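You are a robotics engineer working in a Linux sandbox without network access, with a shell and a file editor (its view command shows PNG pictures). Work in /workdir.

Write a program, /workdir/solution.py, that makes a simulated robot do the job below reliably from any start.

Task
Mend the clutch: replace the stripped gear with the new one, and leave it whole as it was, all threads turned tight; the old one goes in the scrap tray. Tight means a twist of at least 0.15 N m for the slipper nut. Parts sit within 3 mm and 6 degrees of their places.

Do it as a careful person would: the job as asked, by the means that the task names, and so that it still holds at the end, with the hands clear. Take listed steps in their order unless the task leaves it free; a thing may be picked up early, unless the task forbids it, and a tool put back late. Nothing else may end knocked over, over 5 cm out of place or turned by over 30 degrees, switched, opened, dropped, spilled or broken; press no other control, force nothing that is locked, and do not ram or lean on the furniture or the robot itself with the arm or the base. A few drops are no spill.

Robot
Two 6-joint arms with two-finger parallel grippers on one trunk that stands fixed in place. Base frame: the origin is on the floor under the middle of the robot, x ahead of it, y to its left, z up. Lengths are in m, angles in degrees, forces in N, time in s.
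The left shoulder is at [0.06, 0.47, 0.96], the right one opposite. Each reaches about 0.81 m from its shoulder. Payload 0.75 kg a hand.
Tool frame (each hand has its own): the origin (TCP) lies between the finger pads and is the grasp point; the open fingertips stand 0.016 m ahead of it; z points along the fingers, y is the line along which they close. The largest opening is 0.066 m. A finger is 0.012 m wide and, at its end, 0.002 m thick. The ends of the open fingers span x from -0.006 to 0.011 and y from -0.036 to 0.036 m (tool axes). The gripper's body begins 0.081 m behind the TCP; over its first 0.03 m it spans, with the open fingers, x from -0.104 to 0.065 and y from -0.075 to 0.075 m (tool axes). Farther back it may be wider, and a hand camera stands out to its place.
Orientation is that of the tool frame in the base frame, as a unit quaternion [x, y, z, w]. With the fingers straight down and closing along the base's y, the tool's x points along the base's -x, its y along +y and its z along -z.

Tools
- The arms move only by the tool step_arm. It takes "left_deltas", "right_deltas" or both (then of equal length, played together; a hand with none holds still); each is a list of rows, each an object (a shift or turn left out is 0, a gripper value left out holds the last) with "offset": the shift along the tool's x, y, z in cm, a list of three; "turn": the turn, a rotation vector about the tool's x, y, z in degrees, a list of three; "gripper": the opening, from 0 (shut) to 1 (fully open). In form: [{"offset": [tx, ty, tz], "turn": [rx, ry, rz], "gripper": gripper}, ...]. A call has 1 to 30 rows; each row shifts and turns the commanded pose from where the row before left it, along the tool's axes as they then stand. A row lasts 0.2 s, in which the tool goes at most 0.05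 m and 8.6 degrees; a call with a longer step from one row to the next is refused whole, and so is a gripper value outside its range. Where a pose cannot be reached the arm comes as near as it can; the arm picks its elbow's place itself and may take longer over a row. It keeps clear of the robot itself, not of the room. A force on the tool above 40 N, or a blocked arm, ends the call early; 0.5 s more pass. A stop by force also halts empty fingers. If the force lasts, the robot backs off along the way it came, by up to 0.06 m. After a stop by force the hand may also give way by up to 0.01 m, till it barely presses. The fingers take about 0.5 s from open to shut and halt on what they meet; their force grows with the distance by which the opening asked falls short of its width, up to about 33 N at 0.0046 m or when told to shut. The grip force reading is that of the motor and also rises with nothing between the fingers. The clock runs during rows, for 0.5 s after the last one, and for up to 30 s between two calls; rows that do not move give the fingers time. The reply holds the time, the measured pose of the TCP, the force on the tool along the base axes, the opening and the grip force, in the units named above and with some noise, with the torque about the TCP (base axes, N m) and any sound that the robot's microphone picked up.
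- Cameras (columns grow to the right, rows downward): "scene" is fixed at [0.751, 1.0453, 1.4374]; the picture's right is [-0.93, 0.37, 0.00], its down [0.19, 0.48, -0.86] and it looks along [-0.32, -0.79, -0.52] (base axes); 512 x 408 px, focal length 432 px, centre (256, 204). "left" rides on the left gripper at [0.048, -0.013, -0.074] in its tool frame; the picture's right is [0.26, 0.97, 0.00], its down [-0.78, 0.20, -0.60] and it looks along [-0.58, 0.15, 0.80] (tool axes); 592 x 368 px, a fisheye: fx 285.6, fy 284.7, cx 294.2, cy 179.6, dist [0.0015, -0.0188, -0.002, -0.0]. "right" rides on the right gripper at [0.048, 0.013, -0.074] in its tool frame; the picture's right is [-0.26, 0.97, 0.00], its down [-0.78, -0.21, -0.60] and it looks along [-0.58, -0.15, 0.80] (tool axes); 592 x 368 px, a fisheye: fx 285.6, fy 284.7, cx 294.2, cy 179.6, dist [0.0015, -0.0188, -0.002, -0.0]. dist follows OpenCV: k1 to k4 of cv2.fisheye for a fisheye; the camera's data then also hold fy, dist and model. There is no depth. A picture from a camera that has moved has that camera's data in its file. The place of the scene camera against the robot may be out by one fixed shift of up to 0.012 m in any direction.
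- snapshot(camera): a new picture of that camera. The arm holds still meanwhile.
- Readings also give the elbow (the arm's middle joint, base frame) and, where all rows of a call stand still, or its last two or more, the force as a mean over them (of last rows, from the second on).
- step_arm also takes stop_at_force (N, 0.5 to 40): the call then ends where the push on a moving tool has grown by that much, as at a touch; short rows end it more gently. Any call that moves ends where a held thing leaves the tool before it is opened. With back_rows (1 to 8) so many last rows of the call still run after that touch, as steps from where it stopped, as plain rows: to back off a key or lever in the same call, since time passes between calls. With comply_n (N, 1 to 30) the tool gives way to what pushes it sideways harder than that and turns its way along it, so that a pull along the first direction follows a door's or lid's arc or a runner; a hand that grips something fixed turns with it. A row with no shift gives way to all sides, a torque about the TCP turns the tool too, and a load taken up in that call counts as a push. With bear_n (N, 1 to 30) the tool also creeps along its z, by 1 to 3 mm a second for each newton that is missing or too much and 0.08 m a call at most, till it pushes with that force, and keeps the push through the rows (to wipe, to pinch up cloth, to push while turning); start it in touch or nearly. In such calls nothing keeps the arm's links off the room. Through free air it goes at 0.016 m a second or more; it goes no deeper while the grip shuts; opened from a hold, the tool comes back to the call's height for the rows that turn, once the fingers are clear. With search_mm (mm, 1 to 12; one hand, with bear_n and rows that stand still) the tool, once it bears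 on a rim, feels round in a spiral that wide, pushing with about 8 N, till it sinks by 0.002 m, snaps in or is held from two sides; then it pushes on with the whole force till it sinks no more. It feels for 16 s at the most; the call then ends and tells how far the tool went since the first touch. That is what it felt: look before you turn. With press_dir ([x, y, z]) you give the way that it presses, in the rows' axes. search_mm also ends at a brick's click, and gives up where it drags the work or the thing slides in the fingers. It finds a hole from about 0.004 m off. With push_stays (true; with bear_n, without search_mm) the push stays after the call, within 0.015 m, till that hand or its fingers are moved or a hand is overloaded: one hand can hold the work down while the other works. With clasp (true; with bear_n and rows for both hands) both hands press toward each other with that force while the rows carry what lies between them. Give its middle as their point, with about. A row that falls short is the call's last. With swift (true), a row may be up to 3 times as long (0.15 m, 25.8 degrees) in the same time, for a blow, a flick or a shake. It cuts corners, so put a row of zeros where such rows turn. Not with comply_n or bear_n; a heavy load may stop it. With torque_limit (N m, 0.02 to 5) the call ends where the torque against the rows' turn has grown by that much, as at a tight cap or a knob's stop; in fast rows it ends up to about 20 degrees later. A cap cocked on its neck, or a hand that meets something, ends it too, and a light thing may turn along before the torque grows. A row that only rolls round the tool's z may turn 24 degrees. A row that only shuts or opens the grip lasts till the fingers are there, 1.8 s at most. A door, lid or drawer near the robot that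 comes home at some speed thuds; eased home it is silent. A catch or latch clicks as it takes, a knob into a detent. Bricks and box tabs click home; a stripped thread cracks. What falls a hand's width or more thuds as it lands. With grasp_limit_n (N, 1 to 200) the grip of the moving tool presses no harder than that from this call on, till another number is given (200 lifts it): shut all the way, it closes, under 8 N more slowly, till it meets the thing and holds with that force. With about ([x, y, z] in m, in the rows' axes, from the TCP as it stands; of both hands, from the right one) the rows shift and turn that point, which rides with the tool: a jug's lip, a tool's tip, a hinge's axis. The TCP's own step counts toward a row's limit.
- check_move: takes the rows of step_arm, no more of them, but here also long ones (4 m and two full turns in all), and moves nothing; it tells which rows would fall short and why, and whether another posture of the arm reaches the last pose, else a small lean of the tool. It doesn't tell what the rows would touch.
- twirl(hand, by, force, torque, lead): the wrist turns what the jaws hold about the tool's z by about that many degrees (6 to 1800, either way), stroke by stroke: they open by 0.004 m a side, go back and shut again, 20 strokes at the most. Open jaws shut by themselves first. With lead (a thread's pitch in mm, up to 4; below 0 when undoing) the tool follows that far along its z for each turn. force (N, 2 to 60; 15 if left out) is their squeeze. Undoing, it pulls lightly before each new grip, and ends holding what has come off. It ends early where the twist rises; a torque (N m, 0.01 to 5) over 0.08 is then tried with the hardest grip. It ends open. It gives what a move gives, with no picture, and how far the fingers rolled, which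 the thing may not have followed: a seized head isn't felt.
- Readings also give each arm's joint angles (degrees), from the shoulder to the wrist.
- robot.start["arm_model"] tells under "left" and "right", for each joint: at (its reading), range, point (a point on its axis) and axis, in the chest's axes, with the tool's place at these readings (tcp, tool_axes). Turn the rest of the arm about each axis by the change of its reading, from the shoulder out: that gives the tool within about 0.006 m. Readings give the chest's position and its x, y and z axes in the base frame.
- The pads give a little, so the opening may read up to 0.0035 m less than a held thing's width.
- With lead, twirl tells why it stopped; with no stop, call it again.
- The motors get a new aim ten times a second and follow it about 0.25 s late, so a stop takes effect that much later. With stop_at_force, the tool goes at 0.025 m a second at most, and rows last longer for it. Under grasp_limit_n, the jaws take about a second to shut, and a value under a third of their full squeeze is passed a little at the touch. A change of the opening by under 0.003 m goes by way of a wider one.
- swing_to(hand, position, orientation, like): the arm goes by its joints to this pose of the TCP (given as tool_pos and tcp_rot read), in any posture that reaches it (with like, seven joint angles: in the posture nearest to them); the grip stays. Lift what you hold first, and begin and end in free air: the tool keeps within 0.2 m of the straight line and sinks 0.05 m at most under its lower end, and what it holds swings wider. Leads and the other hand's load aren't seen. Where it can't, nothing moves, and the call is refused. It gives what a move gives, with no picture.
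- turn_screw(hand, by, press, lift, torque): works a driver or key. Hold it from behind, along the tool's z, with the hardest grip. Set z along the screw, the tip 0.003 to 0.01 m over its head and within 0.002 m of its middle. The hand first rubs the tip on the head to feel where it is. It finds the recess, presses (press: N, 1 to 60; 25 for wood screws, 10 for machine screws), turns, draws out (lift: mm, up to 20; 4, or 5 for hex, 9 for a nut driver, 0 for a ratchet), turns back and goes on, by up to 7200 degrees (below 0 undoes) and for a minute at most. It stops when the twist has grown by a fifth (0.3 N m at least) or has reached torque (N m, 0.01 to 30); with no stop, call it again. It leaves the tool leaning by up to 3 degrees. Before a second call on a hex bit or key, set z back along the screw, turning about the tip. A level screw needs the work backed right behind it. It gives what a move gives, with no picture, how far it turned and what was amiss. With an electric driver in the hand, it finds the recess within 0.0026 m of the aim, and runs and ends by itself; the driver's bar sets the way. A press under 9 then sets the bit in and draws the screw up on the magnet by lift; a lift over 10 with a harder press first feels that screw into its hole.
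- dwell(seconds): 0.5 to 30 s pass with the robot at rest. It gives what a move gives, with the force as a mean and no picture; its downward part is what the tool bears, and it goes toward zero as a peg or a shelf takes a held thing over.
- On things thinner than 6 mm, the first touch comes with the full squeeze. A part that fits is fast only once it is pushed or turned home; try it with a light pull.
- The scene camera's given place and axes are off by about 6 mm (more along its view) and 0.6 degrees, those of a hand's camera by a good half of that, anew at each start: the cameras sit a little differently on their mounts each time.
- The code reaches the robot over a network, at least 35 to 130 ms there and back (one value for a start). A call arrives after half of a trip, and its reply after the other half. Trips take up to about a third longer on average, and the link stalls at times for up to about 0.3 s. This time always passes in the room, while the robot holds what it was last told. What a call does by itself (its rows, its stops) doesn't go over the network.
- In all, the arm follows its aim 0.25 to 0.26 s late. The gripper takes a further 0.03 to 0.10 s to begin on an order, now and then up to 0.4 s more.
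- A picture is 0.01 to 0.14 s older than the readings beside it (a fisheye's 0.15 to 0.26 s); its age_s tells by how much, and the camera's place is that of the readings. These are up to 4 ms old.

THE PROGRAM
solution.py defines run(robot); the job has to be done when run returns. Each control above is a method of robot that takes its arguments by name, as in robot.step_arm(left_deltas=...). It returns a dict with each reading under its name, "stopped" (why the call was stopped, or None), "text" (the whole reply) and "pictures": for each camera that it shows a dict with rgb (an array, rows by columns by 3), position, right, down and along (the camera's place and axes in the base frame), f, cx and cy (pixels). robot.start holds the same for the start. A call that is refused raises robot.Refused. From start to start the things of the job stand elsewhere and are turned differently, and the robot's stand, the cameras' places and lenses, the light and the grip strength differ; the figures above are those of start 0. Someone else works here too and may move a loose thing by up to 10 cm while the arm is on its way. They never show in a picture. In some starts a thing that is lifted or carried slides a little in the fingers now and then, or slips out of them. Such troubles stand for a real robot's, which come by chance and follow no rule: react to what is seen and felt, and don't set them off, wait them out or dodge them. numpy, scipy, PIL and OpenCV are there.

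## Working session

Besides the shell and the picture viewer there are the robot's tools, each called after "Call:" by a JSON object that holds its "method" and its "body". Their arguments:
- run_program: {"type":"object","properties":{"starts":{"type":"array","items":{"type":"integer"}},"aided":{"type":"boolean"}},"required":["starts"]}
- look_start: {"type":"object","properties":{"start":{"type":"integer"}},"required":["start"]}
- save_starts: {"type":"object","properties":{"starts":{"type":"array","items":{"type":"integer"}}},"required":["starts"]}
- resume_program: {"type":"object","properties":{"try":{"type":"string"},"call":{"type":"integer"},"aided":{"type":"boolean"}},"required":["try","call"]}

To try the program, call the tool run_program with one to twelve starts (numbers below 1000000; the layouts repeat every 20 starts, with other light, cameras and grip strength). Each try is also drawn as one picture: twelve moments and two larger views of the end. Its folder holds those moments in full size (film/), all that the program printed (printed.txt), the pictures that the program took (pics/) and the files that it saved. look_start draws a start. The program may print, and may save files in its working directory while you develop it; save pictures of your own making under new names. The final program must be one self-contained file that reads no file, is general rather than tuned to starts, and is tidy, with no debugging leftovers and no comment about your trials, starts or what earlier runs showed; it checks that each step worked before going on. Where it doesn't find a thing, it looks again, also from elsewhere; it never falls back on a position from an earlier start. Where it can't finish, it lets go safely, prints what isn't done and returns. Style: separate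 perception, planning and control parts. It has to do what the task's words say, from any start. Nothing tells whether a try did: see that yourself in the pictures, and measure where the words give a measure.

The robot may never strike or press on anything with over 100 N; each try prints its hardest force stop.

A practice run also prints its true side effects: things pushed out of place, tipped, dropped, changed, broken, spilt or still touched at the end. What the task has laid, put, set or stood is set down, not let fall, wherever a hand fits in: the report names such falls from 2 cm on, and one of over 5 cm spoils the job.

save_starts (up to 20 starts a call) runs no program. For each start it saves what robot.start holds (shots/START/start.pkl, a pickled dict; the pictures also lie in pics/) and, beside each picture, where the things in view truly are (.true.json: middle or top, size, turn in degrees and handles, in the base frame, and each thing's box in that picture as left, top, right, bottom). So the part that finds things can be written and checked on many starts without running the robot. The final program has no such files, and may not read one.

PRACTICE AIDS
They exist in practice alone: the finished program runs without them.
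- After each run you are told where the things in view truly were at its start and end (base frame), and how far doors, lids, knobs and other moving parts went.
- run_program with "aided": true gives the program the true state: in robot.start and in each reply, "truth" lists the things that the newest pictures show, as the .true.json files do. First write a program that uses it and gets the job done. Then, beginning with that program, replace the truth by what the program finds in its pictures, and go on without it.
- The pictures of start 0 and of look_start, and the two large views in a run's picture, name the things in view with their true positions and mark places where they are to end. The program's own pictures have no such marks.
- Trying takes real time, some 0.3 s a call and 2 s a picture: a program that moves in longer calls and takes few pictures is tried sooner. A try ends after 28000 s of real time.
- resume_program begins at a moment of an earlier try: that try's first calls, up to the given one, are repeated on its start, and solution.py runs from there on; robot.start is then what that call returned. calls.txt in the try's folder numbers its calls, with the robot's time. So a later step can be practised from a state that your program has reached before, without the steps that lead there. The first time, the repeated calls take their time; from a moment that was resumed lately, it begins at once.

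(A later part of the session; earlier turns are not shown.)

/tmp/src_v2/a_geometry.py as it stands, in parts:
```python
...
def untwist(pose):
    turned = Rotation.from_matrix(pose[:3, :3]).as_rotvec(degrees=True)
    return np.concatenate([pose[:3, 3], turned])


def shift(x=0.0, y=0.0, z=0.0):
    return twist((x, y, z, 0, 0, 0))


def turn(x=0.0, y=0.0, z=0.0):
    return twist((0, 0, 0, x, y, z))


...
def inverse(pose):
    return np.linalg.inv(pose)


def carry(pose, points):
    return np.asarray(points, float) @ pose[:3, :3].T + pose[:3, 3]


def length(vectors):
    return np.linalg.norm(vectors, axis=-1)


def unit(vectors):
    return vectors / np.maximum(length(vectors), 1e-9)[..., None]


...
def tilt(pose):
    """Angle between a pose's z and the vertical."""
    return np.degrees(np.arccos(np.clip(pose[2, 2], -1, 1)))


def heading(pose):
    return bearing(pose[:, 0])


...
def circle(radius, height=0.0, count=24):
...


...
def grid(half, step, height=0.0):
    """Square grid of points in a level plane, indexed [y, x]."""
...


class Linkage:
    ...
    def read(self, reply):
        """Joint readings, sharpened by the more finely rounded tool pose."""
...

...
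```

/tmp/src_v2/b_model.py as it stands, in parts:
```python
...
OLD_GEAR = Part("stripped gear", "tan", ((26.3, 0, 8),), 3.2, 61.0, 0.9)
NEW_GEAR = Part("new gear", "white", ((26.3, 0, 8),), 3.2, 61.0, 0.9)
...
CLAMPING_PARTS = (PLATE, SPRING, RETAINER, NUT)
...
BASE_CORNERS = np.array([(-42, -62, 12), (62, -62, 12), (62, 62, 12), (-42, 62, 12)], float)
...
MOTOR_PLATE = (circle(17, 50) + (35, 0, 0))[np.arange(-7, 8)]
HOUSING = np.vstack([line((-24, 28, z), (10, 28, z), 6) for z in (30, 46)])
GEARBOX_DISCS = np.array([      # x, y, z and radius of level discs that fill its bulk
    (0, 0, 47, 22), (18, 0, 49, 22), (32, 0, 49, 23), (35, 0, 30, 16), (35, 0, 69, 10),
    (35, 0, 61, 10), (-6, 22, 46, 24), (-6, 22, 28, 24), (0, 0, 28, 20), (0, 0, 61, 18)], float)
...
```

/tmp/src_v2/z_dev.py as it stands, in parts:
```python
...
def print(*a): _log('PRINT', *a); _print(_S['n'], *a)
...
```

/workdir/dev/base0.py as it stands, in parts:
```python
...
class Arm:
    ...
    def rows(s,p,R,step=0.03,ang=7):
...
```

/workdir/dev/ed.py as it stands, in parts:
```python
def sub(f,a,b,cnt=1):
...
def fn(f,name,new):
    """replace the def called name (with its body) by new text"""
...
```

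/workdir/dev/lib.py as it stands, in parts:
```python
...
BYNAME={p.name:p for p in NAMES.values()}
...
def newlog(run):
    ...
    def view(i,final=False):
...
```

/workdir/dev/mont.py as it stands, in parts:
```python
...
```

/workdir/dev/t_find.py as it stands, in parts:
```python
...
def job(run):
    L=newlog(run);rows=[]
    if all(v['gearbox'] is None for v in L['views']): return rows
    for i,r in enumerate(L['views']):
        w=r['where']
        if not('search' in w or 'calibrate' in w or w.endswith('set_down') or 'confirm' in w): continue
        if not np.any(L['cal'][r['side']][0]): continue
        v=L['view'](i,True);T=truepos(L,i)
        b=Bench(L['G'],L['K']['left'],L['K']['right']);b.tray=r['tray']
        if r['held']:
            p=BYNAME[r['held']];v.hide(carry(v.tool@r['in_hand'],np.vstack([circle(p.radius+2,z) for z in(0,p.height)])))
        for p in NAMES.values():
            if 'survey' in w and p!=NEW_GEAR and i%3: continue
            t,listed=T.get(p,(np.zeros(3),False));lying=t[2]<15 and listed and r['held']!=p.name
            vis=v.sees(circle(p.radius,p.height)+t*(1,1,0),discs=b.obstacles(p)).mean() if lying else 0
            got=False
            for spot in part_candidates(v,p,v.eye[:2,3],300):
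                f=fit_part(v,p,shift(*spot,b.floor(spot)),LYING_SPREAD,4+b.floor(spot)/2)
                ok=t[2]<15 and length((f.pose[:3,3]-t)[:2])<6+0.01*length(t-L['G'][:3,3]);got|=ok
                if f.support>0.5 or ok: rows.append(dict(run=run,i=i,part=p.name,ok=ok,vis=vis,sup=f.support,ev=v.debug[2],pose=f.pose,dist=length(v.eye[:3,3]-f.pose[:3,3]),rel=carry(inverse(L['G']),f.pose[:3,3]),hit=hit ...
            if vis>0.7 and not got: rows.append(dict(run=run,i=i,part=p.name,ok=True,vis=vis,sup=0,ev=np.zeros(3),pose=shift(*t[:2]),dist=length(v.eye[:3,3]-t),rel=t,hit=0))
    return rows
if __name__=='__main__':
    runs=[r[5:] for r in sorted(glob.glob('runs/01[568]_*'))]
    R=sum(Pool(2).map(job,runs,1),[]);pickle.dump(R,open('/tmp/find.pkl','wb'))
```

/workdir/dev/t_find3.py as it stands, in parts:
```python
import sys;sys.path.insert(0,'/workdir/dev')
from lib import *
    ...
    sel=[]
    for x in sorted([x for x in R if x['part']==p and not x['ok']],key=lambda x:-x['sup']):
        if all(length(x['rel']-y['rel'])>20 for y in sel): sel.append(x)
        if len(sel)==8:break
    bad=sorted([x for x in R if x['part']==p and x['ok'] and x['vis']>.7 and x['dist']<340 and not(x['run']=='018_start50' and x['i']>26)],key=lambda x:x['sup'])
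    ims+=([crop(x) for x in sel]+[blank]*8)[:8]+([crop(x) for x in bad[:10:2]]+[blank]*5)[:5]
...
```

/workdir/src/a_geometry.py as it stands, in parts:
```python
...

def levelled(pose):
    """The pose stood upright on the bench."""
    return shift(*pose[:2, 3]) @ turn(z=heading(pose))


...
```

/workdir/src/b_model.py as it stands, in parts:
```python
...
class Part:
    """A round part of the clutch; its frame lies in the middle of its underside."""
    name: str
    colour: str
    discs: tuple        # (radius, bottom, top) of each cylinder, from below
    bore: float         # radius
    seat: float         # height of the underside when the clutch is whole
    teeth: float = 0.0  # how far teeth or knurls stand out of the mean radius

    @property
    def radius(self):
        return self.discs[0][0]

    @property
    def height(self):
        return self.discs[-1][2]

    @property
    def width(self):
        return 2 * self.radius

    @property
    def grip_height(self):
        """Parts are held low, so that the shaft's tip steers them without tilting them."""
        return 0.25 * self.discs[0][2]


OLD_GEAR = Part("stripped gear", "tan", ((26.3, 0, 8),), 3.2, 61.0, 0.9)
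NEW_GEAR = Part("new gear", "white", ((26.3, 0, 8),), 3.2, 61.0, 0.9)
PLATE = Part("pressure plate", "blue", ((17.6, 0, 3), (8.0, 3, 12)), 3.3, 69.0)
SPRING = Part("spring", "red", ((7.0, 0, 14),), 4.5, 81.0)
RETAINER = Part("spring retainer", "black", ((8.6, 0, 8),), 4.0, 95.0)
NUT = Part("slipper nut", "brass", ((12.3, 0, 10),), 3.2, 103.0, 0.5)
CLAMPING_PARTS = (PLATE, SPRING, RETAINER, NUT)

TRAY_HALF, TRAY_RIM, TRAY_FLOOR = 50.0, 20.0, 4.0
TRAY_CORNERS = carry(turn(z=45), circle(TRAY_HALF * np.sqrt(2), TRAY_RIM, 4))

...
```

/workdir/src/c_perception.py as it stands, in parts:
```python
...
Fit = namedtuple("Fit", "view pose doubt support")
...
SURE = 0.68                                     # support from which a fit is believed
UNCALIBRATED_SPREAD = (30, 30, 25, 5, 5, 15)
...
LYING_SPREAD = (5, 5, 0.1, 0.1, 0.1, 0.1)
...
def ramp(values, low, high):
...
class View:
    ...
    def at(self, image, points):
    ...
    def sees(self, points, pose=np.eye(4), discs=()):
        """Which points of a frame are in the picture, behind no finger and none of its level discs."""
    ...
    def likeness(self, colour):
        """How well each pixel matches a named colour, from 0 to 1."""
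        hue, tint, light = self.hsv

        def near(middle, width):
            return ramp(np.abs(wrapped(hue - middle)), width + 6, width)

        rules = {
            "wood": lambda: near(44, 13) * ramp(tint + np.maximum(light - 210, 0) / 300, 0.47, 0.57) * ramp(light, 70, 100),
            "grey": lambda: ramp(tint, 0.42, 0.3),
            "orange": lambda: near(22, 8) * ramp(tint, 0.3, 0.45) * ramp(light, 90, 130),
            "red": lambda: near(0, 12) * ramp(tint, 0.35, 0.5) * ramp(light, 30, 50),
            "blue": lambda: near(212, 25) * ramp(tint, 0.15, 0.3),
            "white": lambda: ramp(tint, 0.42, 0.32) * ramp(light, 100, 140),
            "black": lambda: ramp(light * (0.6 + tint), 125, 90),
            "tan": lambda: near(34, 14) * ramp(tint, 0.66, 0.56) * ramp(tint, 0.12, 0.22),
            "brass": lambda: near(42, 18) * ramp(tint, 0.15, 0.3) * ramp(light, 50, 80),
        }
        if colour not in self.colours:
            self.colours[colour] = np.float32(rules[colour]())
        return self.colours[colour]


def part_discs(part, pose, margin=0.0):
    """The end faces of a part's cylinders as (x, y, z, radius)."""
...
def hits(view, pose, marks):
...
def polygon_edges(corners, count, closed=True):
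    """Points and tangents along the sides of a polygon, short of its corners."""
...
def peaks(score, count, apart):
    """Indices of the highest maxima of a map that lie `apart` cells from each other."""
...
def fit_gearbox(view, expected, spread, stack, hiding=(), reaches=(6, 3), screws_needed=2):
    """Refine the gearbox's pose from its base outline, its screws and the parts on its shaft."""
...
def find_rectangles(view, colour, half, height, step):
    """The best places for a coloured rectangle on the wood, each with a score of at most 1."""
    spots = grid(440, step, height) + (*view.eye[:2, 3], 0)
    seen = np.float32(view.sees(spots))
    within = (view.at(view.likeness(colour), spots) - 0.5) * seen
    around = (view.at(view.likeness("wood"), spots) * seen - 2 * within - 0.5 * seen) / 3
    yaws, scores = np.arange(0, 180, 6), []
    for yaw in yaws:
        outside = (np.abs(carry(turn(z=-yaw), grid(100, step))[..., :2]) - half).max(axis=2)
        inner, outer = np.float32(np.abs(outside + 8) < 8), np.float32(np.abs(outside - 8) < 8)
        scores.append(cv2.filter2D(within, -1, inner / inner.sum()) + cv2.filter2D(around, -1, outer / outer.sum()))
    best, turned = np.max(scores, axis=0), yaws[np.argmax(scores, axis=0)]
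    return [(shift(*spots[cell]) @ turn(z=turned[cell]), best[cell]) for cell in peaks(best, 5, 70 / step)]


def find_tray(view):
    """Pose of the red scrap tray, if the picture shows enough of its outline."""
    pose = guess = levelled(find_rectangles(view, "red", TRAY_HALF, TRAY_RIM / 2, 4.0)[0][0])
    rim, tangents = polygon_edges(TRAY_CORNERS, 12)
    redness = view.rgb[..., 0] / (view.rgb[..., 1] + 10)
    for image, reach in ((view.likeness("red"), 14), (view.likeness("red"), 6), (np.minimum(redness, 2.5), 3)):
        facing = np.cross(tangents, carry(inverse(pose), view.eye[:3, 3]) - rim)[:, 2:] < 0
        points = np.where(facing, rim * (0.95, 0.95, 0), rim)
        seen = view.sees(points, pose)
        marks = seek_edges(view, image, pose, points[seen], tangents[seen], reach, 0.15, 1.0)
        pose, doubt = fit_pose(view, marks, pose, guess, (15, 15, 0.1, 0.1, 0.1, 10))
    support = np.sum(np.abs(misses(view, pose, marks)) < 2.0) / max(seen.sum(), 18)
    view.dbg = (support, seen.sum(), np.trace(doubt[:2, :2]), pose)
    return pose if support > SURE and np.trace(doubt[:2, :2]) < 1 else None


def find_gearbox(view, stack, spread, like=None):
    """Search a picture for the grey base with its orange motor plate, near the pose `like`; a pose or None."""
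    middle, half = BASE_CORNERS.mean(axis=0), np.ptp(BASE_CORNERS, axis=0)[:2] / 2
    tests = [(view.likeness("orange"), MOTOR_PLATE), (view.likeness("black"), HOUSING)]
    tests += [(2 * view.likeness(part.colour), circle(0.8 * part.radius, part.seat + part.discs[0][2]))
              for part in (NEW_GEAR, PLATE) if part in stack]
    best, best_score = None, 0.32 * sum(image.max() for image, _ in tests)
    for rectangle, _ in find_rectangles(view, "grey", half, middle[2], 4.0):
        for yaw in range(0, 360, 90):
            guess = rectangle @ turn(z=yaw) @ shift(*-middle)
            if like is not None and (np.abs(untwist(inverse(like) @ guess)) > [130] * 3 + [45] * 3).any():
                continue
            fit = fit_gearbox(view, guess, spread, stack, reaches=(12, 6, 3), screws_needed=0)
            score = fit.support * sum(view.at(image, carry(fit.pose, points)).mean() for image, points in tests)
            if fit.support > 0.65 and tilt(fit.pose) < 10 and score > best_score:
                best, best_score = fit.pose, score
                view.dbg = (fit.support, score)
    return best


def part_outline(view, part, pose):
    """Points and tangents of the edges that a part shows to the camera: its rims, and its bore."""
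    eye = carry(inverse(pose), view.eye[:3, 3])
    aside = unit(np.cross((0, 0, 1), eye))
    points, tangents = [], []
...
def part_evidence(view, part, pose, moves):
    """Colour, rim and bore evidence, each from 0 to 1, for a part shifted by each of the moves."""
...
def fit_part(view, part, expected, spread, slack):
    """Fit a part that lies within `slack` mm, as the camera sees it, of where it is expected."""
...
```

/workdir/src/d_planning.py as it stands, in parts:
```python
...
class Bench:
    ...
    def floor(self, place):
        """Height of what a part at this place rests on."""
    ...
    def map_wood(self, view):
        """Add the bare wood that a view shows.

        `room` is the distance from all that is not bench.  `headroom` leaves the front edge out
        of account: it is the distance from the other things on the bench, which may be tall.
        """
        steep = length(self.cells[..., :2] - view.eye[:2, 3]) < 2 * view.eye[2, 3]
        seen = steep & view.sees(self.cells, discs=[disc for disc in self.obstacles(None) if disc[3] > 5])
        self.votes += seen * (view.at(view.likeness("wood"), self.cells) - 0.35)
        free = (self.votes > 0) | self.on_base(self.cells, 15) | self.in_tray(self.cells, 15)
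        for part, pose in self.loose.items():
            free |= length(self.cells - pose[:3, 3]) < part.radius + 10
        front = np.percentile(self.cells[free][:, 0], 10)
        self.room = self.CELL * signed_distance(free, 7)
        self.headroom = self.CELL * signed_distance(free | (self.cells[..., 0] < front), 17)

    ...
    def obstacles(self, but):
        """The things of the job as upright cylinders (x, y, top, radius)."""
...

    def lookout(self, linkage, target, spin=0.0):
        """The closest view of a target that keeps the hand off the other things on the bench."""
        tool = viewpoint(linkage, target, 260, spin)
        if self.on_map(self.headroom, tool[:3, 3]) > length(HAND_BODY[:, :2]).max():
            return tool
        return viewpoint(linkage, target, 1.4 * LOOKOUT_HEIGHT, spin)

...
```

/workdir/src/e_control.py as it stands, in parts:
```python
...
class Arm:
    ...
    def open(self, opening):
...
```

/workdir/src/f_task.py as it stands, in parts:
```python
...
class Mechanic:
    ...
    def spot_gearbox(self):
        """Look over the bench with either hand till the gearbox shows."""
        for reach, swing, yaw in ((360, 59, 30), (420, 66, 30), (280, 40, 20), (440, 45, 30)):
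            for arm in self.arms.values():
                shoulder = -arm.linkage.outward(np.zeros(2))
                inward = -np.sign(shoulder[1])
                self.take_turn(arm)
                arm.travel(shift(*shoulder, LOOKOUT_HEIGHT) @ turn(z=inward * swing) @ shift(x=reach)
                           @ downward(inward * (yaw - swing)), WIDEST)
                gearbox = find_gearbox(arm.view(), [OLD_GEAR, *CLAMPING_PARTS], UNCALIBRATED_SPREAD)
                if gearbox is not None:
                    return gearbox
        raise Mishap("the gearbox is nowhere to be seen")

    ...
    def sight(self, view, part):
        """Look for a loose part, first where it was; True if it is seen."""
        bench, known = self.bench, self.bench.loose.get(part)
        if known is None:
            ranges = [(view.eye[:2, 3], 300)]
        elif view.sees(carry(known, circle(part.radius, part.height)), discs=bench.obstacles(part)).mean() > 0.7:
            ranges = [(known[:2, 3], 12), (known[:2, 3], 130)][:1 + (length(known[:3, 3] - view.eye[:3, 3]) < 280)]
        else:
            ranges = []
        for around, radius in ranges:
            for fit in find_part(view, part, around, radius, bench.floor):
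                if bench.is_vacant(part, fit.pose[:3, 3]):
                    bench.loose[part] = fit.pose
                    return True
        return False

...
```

View /tmp/m.png

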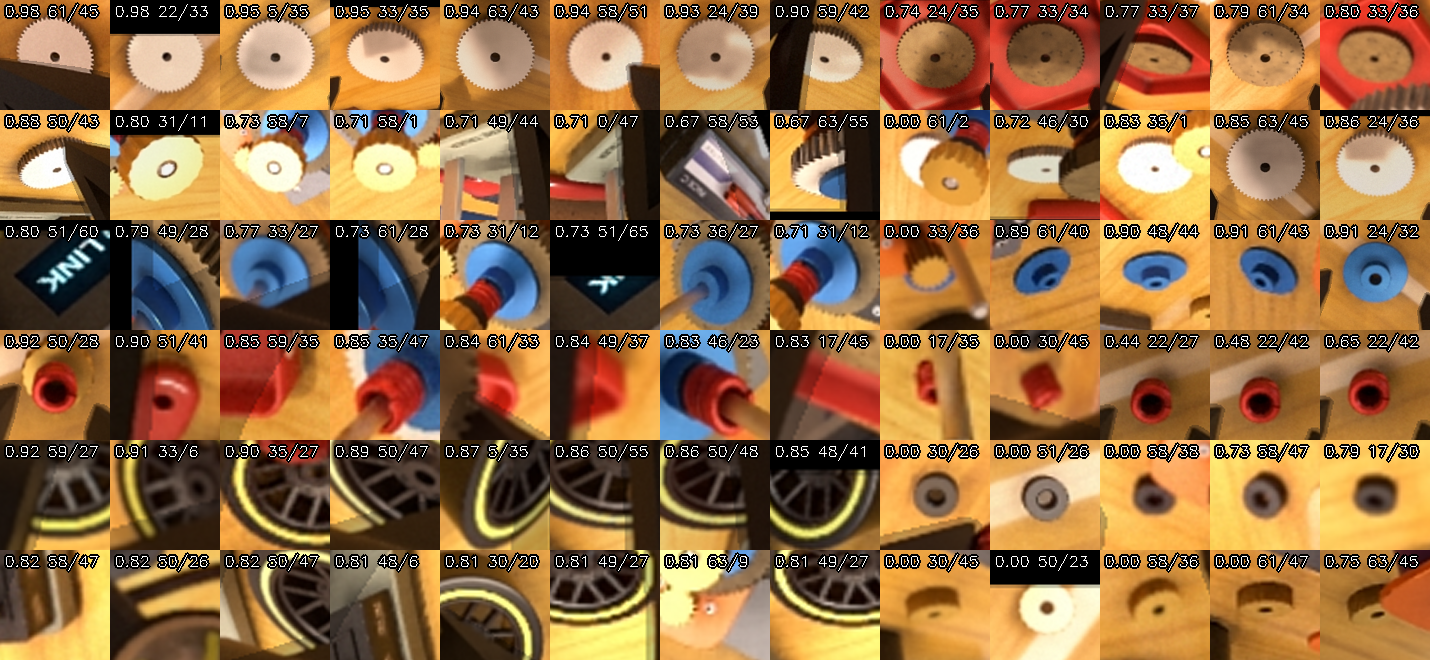

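```bash
cd /workdir && cat > /tmp/e.py <<'E'
import sys; sys.path.insert(0,'/workdir/dev')
from ed import *
sub('c','''"brass": lambda: near(42, 18) * ramp(tint, 0.15, 0.3) * ramp(light, 50, 80),''',
'''"brass": lambda: np.maximum(near(42, 18) * ramp(tint, 0.15, 0.3) * ramp(light, 50, 80), ramp(light, 235, 245)),''')
fn('c','part_candidates','''
def clutter(view, part):
    """What must not lie all round a part: anything dark, or more of its colour where that is not the bench's."""
    colours = ["black"] + [part.colour] * (part.colour in ("red", "blue"))
    return np.max([view.likeness(colour) for colour in colours], axis=0)


def stands_alone(view, part, pose):
    """The share of the ground round a part that is free of clutter."""
    middle = carry(pose, (0, 0, part.height / 2))
    ring = np.vstack([circle(part.radius + gap, -part.height / 2) + middle for gap in (5, 9)])
    ring = ring[view.sees(ring, discs=part_discs(part, pose, 3.0))]
    return np.sum(1 - view.at(clutter(view, part), ring)) / max(len(ring), 20)


def part_candidates(view, part, around, radius, hiding):
    """Places within a radius where the picture has a patch of the part's size and colour."""
    step = 1.5
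    spots = grid(radius + 40, step, 0.75 * part.discs[0][2]) + (*around, 0)
    seen = np.float32(view.sees(spots, discs=hiding))
    distance = length(grid(part.radius + 12, step))

    def mean_within(values, inner, outer):
        ring = np.float32((distance >= inner) & (distance <= outer))
        return cv2.filter2D(values, -1, ring / ring.sum())

    score = mean_within(view.at(view.likeness(part.colour), spots) * seen, part.bore, part.radius)
    if part.colour in ("brass", "tan"):
        grey = view.at(view.grey, spots)
        face, hole = mean_within(grey, part.bore + 1, 8), mean_within(grey, 0, part.bore - 1)
        score *= (face - hole) / (face + 20)
    score *= 1 - np.minimum(2 * mean_within(view.at(clutter(view, part), spots) * seen, part.radius + 6, part.radius + 12), 1)
    score *= (mean_within(seen, 0, part.radius + 3) > 0.75) * (length(spots[..., :2] - around) < radius)
    return [spots[cell][:2] for cell in peaks(score, 4, part.radius / step) if score[cell] > 0.06]
''')
fn('c','find_part','''
def find_part(view, part, around, radius, floor, hiding):
    """Fits, the best first, of a part that lies within a radius of a point; `floor` gives the height there."""
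    fits = [fit_part(view, part, shift(*spot, floor(spot)), LYING_SPREAD, 5 + floor(spot) / 2)
            for spot in part_candidates(view, part, around, radius, hiding)]
    fits = [fit for fit in fits if fit.support > SURE and stands_alone(view, part, fit.pose) > 0.75]
    return sorted(fits, key=lambda fit: -fit.support)
''')
sub('d','''    def lookout(self''','''    def blinds(self):
        """Level discs that cover what the gearbox and its stack hide from a camera."""
        discs = [disc for part in self.stack for disc in part_discs(part, shift(z=part.seat), 2.0)]
        discs = np.array([*discs, *GEARBOX_DISCS])
        return np.column_stack([carry(self.gearbox, discs[:, :3]), discs[:, 3]])

    def lookout(self''')
sub('d','discs=[disc for disc in self.obstacles(None) if disc[3] > 5])','discs=self.blinds())')
E
python /tmp/e.py; python - <<'E'
s=open('/workdir/dev/t_find.py').read()
s=s.replace("b.tray=r['tray']","b.tray=r['tray'];b.stack=b.stack if r['stack'] is None else [BYNAME[n] for n in r['stack']]").replace("v.eye[:2,3],300)","v.eye[:2,3],250,b.blinds())").replace("discs=b.obstacles(p)","discs=b.blinds()")
s=s.replace("hit=hits(v,f.pose,v.debug[0])/max(len(v.debug[0].points),1)","hit=stands_alone(v,p,f.pose)").replace("if 'survey' in w and p!=NEW_GEAR and i%3: continue","if p!=NEW_GEAR and (i%4 if 'survey' in w else p in b.stack and i%3): continue").replace("'runs/01[568]_*'","'runs/01[68]_*'").replace("if vis>0.7 and not got","if vis>0.9 and not got and length(t[:2]-v.eye[:2,3])<245")
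open('/workdir/dev/t_find.py','w').write(s)
E
cat > dev/t_find2.py <<'E'
import sys;sys.path.insert(0,'/workdir/dev')
from lib import *
R=[x for x in pickle.load(open('/tmp/find.pkl','rb')) if not(x['run']=='018_start50' and x['i']>26)]
for p in BYNAME:
    for lo,hi in((0,170),(170,290),(290,420)):
        r=[x for x in R if x['part']==p and lo<x['dist']<=hi];t=np.array([(x['sup'],x['hit']) for x in r if x['ok'] and x['vis']>0.9]);f=np.array([x['sup'] for x in r if not x['ok'] and x['hit']>.75]+[0])
        m=(t[:,0]==0).sum();t=t[t[:,0]>0]
        print('%-16s<%d n=%3d miss %d'%(p,hi,len(t),m),np.percentile(t[:,0],(0,10,50)),'alone',np.percentile(t[:,1],(0,5,20)),'false: %d max %.2f'%((f>.68).sum(),f.max()))
E
python dev/t_find.py; python dev/t_find2.py; sed -i "s/and not x\['ok'\]\]/and not x['ok'] and x['hit']>.75]/; s/x\['vis'\]>.7/x['vis']>.9/; s/key=lambda x:x\['sup'\])/key=lambda x:min(x['sup'],x['hit']))/" dev/t_find3.py; python dev/t_find3.py
```

```text
stripped gear   <170 n= 31 miss 0 [0.74 0.79 0.84] alone [1. 1. 1.] false: 40 max 0.95
stripped gear   <290 n= 22 miss 0 [0.77 0.81 0.88] alone [1. 1. 1.] false: 11 max 0.98
stripped gear   <420 n=  3 miss 0 [0.86 0.86 0.87] alone [1. 1. 1.] false: 9 max 0.93
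new gear        <170 n= 45 miss 1 [0.83 0.86 0.91] alone [1. 1. 1.] false: 0 max 0.00
new gear        <290 n= 42 miss 0 [0.89 0.9  0.94] alone [0.95 1.   1.  ] false: 1 max 0.70
new gear        <420 n= 39 miss 3 [0.89 0.9  0.92] alone [1. 1. 1.] false: 0 max 0.64
pressure plate  <170 n= 37 miss 0 [0.9  0.91 0.92] alone [1. 1. 1.] false: 0 max 0.64
pressure plate  <290 n= 17 miss 0 [0.9  0.91 0.94] alone [1. 1. 1.] false: 0 max 0.66
pressure plate  <420 n=  8 miss 0 [0.92 0.92 0.93] alone [1. 1. 1.] false: 1 max 0.69
spring          <170 n=124 miss 0 [0.62 0.71 0.9 ] alone [0.99 1.   1.  ] false: 2 max 0.72
spring          <290 n= 91 miss 1 [0.71 0.75 0.82] alone [0.8  0.85 0.88] false: 39 max 0.85
spring          <420 n= 91 miss 0 [0.67 0.71 0.77] alone [0.95 0.99 1.  ] false: 30 max 0.90
spring retainer <170 n= 83 miss 0 [0.41 0.5  0.9 ] alone [0.83 0.93 1.  ] false: 0 max 0.65
spring retainer <290 n= 65 miss 2 [0.6  0.66 0.89] alone [0.95 0.97 1.  ] false: 28 max 0.76
spring retainer <420 n= 60 miss 3 [0.63 0.73 0.88] alone [0.98 1.   1.  ] false: 20 max 0.76
slipper nut     <170 n= 46 miss 0 [0.82 0.88 0.93] alone [0.99 1.   1.  ] false: 0 max 0.65
slipper nut     <290 n= 30 miss 0 [0.77 0.87 0.94] alone [1. 1. 1.] false: 28 max 0.82
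slipper nut     <420 n= 29 miss 0 [0.81 0.84 0.91] alone [0.9 1.  1. ] false: 57 max 0.84
```

View /tmp/m.png

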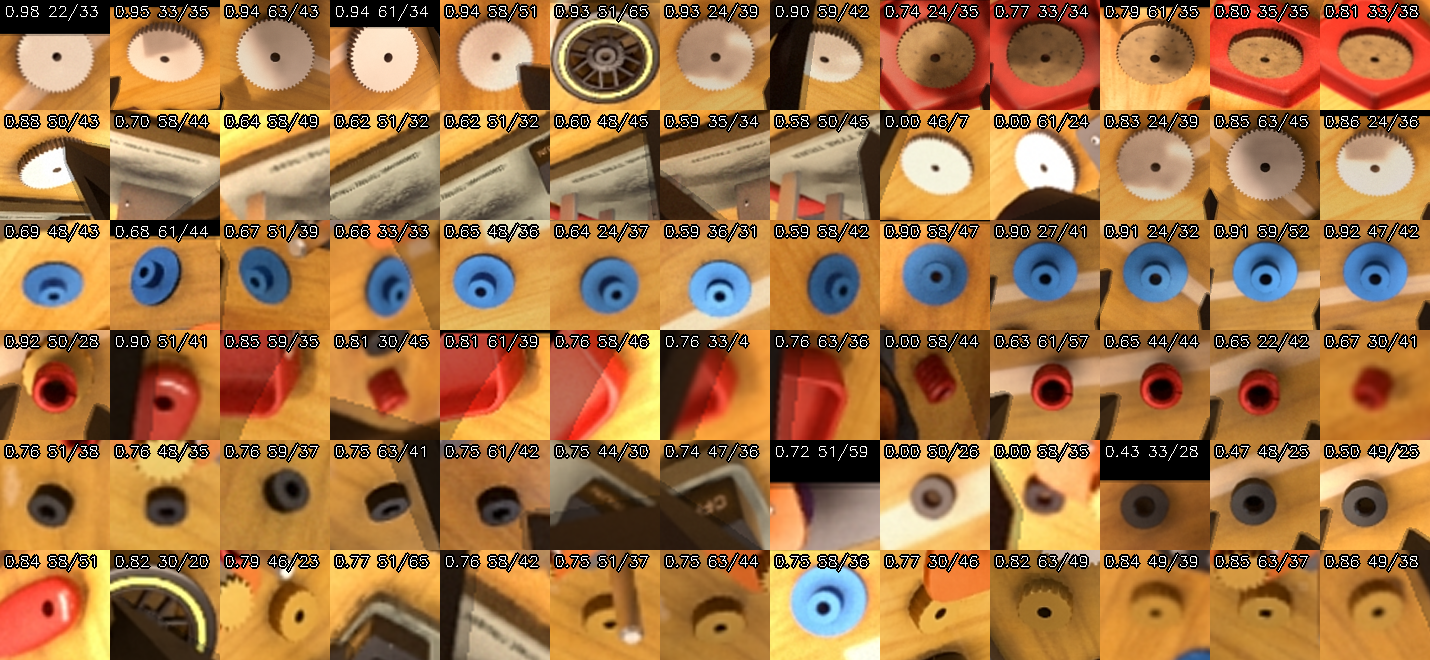

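```bash
cd /workdir && cp -r src /tmp/src_v3 && cat > /tmp/e.py <<'E'
import sys; sys.path.insert(0,'/workdir/dev')
from ed import *
# ---- model
sub('b','''    teeth: float = 0.0  # how far teeth or knurls stand out of the mean radius
''','''    teeth: float = 0.0  # how far teeth or knurls stand out of the mean radius
    topples: tuple = (90,)  # tilts at which it may come to rest after a fall
''')
sub('b','3.2, 61.0, 0.9)','3.2, 61.0, 0.9, (17,))',2)
sub('b','3.3, 69.0)','3.3, 69.0, 0.0, (25, 137, 180))')
sub('b','''        return 0.25 * self.discs[0][2]
''','''        return 0.25 * self.discs[0][2]

    def rims(self, margin=0.0):
        return np.vstack([circle(radius + margin, z) for radius, *ends in self.discs for z in ends])

    def stance(self, pose):
        """The same attitude, but with the origin on the ground that the part would rest on, below its middle."""
        middle = carry(pose, (0, 0, self.discs[0][2] / 2))
        return shift(*middle[:2], carry(pose, self.rims())[:, 2].min()) @ attitude(pose)

    def pose(self, stance):
        return shift(*(stance - self.stance(stance))[:3, 3]) @ stance
''')
sub('a','''def levelled(pose):''','''def attitude(pose):
    return shift(*-pose[:3, 3]) @ pose


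def levelled(pose):''')
# ---- perception
sub('c','ramp(light, 235, 245)),','ramp(self.rgb[..., :2].min(axis=2), 230, 240)),')
sub('c','''            "brass": lambda: np.maximum(near(42, 18) * ramp(tint, 0.15, 0.3) * ramp(light, 50, 80), ramp(self''','''            "brass": lambda: np.maximum(near(42, 18) * ramp(tint, 0.15, 0.3) * ramp(light, 50, 80),
                                        ramp(self''')
sub('c','* ramp(tint, 0.12, 0.22),','* ramp(tint, 0.12, 0.22) * ramp(light, 55, 80),')
sub('c','/ max(len(ring), 20)','/ max(len(ring), 28)')
sub('c','peaks(score, 4, part.radius / step)','peaks(score, 3, (part.radius + 10) / step)')
fn('c','find_part','''
def fit_toppled(view, part, spot):
    """Fit a part that lies near a spot, but not on its face."""
    moves, best = grid(8, 1.0).reshape(-1, 3), Fit(view, None, None, 0.0)
    for tip in part.topples:
        for yaw in range(0, 360, 12):
            pose = part.pose(shift(*spot) @ turn(z=yaw) @ turn(y=tip))
            weights = np.array([1, 2, abs(unit(view.eye[:3, 3] - spot) @ pose[:3, 2])])
            support = np.prod(part_evidence(view, part, pose, moves) ** (weights / weights.sum()), axis=1)
            if support.max() > best.support:
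                best = Fit(view, shift(*moves[support.argmax()]) @ pose, None, support.max())
    return best


def find_part(view, part, around, radius, floor, hiding, fallen):
    """Stances, the likeliest first, of a part within a radius of a point; `floor` gives the height there."""
    fits = []
    for spot in part_candidates(view, part, around, radius, hiding):
        spot = np.append(spot, floor(spot))
        fit = fit_part(view, part, shift(*spot), LYING_SPREAD, 5 + spot[2] / 2)
        if fallen and fit.support < 0.88:
            toppled = fit_toppled(view, part, spot)
            fit = toppled if toppled.support > max(fit.support, SURE) + 0.05 else fit
        if fit.support > SURE and stands_alone(view, part, fit.pose) > 0.75:
            fits.append(fit)
    return [part.stance(fit.pose) for fit in sorted(fits, key=lambda fit: -fit.support)]
''')
sub('c','''    spots = grid(440, step, height) + (*view.eye[:2, 3], 0)
    seen = np.float32(view.sees(spots))''','''    spots = grid(440, step, height) + (*view.eye[:2, 3], 0)
    seen = np.float32(view.sees(spots) & (length(spots[..., :2] - view.eye[:2, 3]) < 440))''')
fn('c','find_gearbox','''
def find_gearbox(view, stack, spread, like=None):
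    """Search a picture for the gearbox by its outline and colours, near the pose `like`; a pose or None."""
    middle, half = BASE_CORNERS.mean(axis=0), np.ptp(BASE_CORNERS, axis=0)[:2] / 2
    border = polygon_edges(BASE_CORNERS, 10)[0]
    tests = [("grey", 0.88 * border + 0.12 * middle, 0.0), ("wood", 1.4 * border - 0.4 * middle, 0.0),
             ("black", HOUSING, 0.1), ("orange", MOTOR_PLATE, 0.4)]
    tests += [(part.colour, circle(0.8 * part.radius, part.seat + part.discs[0][2]), 0.0)
              for part in (NEW_GEAR, PLATE) if part in stack]
    best, best_score = None, 0.4
    for rectangle, _ in find_rectangles(view, "grey", half, middle[2], 4.0):
        for yaw in range(0, 360, 90):
            guess = rectangle @ turn(z=yaw) @ shift(*-middle)
            if like is not None and (np.abs(untwist(inverse(like) @ guess)) > [130] * 3 + [45] * 3).any():
                continue
            fit = fit_gearbox(view, guess, spread, stack, reaches=(12, 6, 3), screws_needed=0)
            shares = [least + (1 - least) * view.at(view.likeness(colour), carry(fit.pose, points)).mean()
                      for colour, points, least in tests]
            score = fit.support * np.prod(shares) ** (1 / len(shares))
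            view.dbg = getattr(view, 'dbg', []) + [(score, fit.support, np.array(shares), fit.pose)]
            if fit.support > 0.65 and tilt(fit.pose) < 10 and score > best_score:
                best, best_score = fit.pose, score
    return best
''')
sub('c','''    view.dbg = (support, seen.sum(), np.trace(doubt[:2, :2]), pose)
''','')
E
python /tmp/e.py; cat > dev/t_box.py <<'E'
import sys;sys.path.insert(0,'/workdir/dev')
from lib import *
from multiprocessing import Pool
def job(run):
    L=newlog(run);rows=[]
    sh=next(np.array(t['centre'])*1000 for t in L['start']['truth'] if t['name']=='stripped gear')
    for i,r in enumerate(L['views'][:60]):
        if not(r['where']=='survey' or 'calibrate' in r['where']) or run=='018_start45' and i>10: continue
        v=L['view'](i);st=[OLD_GEAR,*CLAMPING_PARTS] if r['stack'] is None else [BYNAME[n] for n in r['stack']]
        find_gearbox(v,st,UNCALIBRATED_SPREAD)
        good=lambda d:length(d[3][:2,3]-sh[:2])<50 and abs(heading(d[3]))<15
        D=[d for d in v.dbg if d[1]>.65 and tilt(d[3])<10]
        rows.append((run,i,r['where'],max([d[0] for d in D if good(d)]+[0]),max([d[0] for d in D if not good(d)]+[0])))
    return rows
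if __name__=='__main__':
    R=sum(Pool(2).map(job,[r[5:] for r in sorted(glob.glob('runs/01[68]_*'))],1),[])
    for k in (True,False):
        a=np.array([r[3:] for r in R if (r[2]=='survey')==k]);print(len(a),'true',np.percentile(a[:,0],(0,5,10,25,50)),'false',np.sort(a[:,1])[-5:])
    for r in R:
        if r[4]>max(r[3]-.05,.35) or r[3]<.45 and r[2]=='survey': print(r)
E
python dev/t_box.py
```

```text
21 true [0.53 0.59 0.62 0.65 0.67] false [0.33 0.34 0.35 0.37 0.45]
196 true [0.   0.   0.14 0.56 0.65] false [0.71 0.72 0.73 0.75 0.82]
('016_start22', 6, 'survey/calibrate', np.float64(0.4460277837865493), np.float64(0.41872666157208954))
('016_start24', 2, 'survey/calibrate', 0, np.float64(0.3641291760481321))
('016_start27', 6, 'survey/calibrate', np.float64(0.504910139242808), np.float64(0.4672295646420841))
('016_start30', 6, 'survey/calibrate', np.float64(0.5001768966515859), np.float64(0.485240947116505))
('016_start30', 39, 'bring/take_from_bench/calibrate', np.float64(0.37123870849609375), np.float64(0.6169172284148988))
('016_start30', 40, 'bring/take_from_bench/calibrate', np.float64(0.6532338857650757), np.float64(0.7159349449345322))
('016_start30', 41, 'bring/take_from_bench/calibrate', np.float64(0.5395151376724243), np.float64(0.5218642398163125))
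('016_start31', 6, 'survey/calibrate', np.float64(0.6032198951357887), np.float64(0.616433166322254))
('016_start31', 7, 'survey/calibrate', np.float64(0.5600815546714654), np.float64(0.5122083793986927))
('018_start44', 6, 'survey/calibrate', np.float64(0.49442293122410774), np.float64(0.4474698506868803))
('018_start47', 6, 'survey/calibrate', np.float64(0.4884052305452285), np.float64(0.5459108948707581))
('018_start48', 39, 'bring/take_from_bench/calibrate', np.float64(0.4818759405612945), np.float64(0.6787420312563578))
('018_start48', 40, 'bring/take_from_bench/calibrate', np.float64(0.6635951810195797), np.float64(0.7299901382489637))
('018_start48', 41, 'bring/take_from_bench/calibrate', np.float64(0.5326578187160804), np.float64(0.6479831825603138))
('018_start49', 6, 'survey/calibrate', 0, np.float64(0.4194637247494289))
('018_start49', 39, 'bring/take_from_bench/calibrate', np.float64(0.4918919503688812), np.float64(0.6478158641945232))
('018_start49', 40, 'bring/take_from_bench/calibrate', np.float64(0.7690394656998771), np.float64(0.8247899594514266))
('018_start50', 6, 'survey/calibrate', np.float64(0.48414331674575806), np.float64(0.5124502209099856))
('018_start50', 38, 'bring/take_from_bench/calibrate', np.float64(0.6304337978363037), np.float64(0.5996245595644105))
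('018_start50', 39, 'bring/take_from_bench/calibrate', np.float64(0.43663924648648217), np.float64(0.6206483107346755))
('018_start50', 40, 'bring/take_from_bench/calibrate', np.float64(0.6407687067985535), np.float64(0.7466756398560571))
('018_start50', 41, 'bring/take_from_bench/calibrate', np.float64(0.5457025170326233), np.float64(0.569778549671173))
('018_start51', 6, 'survey/calibrate', np.float64(0.4230460937206562), np.float64(0.39197128299456924))
('018_start51', 38, 'bring/take_from_bench/calibrate', np.float64(0.4567441928386688), np.float64(0.6425886700550716))
('018_start51', 39, 'bring/take_from_bench/calibrate', np.float64(0.6909299492835999), np.float64(0.6650654748082161))
('018_start58', 6, 'survey/calibrate', np.float64(0.30954988419063506), np.float64(0.4264310904911586))
('018_start58', 38, 'bring/take_from_bench/calibrate', np.float64(0.6136895918077038), np.float64(0.5742531165932164))
('018_start58', 40, 'bring/take_from_bench/calibrate', np.float64(0.6535670726463713), np.float64(0.7118409115170675))
('018_start59', 6, 'survey/calibrate', np.float64(0.4967527812527072), np.float64(0.4471107189471905))
('018_start59', 35, 'bring/take_from_bench/calibrate', np.float64(0.6415605332170213), np.float64(0.6809471278421341))
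('018_start59', 38, 'bring/take_from_bench/calibrate', np.float64(0.6379901100607479), np.float64(0.6453091417040143))
('018_start59', 39, 'bring/take_from_bench/calibrate', np.float64(0.4521900459033687), np.float64(0.5773159292611209))
('018_start59', 40, 'bring/take_from_bench/calibrate', np.float64(0.5624955635646294), np.float64(0.6224015591636536))
('018_start59', 41, 'bring/take_from_bench/calibrate', np.float64(0.49571232362227), np.float64(0.4979834895507962))
('018_start61', 6, 'survey/calibrate', np.float64(0.5230259808801836), np.float64(0.5953461858961316))
('018_start61', 40, 'bring/take_from_bench/calibrate', np.float64(0.5454362154006959), np.float64(0.5359120166907876))
('018_start61', 43, 'bring/take_from_bench/calibrate', np.float64(0.43104949750398336), np.float64(0.5183030068874359))
('018_start61', 44, 'bring/take_from_bench/calibrate', np.float64(0.47447892095221844), np.float64(0.49096297938376665))
('018_start61', 45, 'bring/take_from_bench/calibrate', np.float64(0.446834499835968), np.float64(0.5352020335197448))
('018_start63', 34, 'bring/take_from_bench/calibrate', np.float64(0.5878328074669016), np.float64(0.6103938666867538))
('018_start63', 37, 'bring/take_from_bench/calibrate', np.float64(0.5944054188399479), np.float64(0.584883200270789))
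('018_start63', 38, 'bring/take_from_bench/calibrate', np.float64(0.4628255452428545), np.float64(0.6546940273708767))
('018_start63', 39, 'bring/take_from_bench/calibrate', 0, np.float64(0.3833684894171628))
('018_start63', 40, 'bring/take_from_bench/calibrate', np.float64(0.54817716828708), np.float64(0.654622845351696))
```

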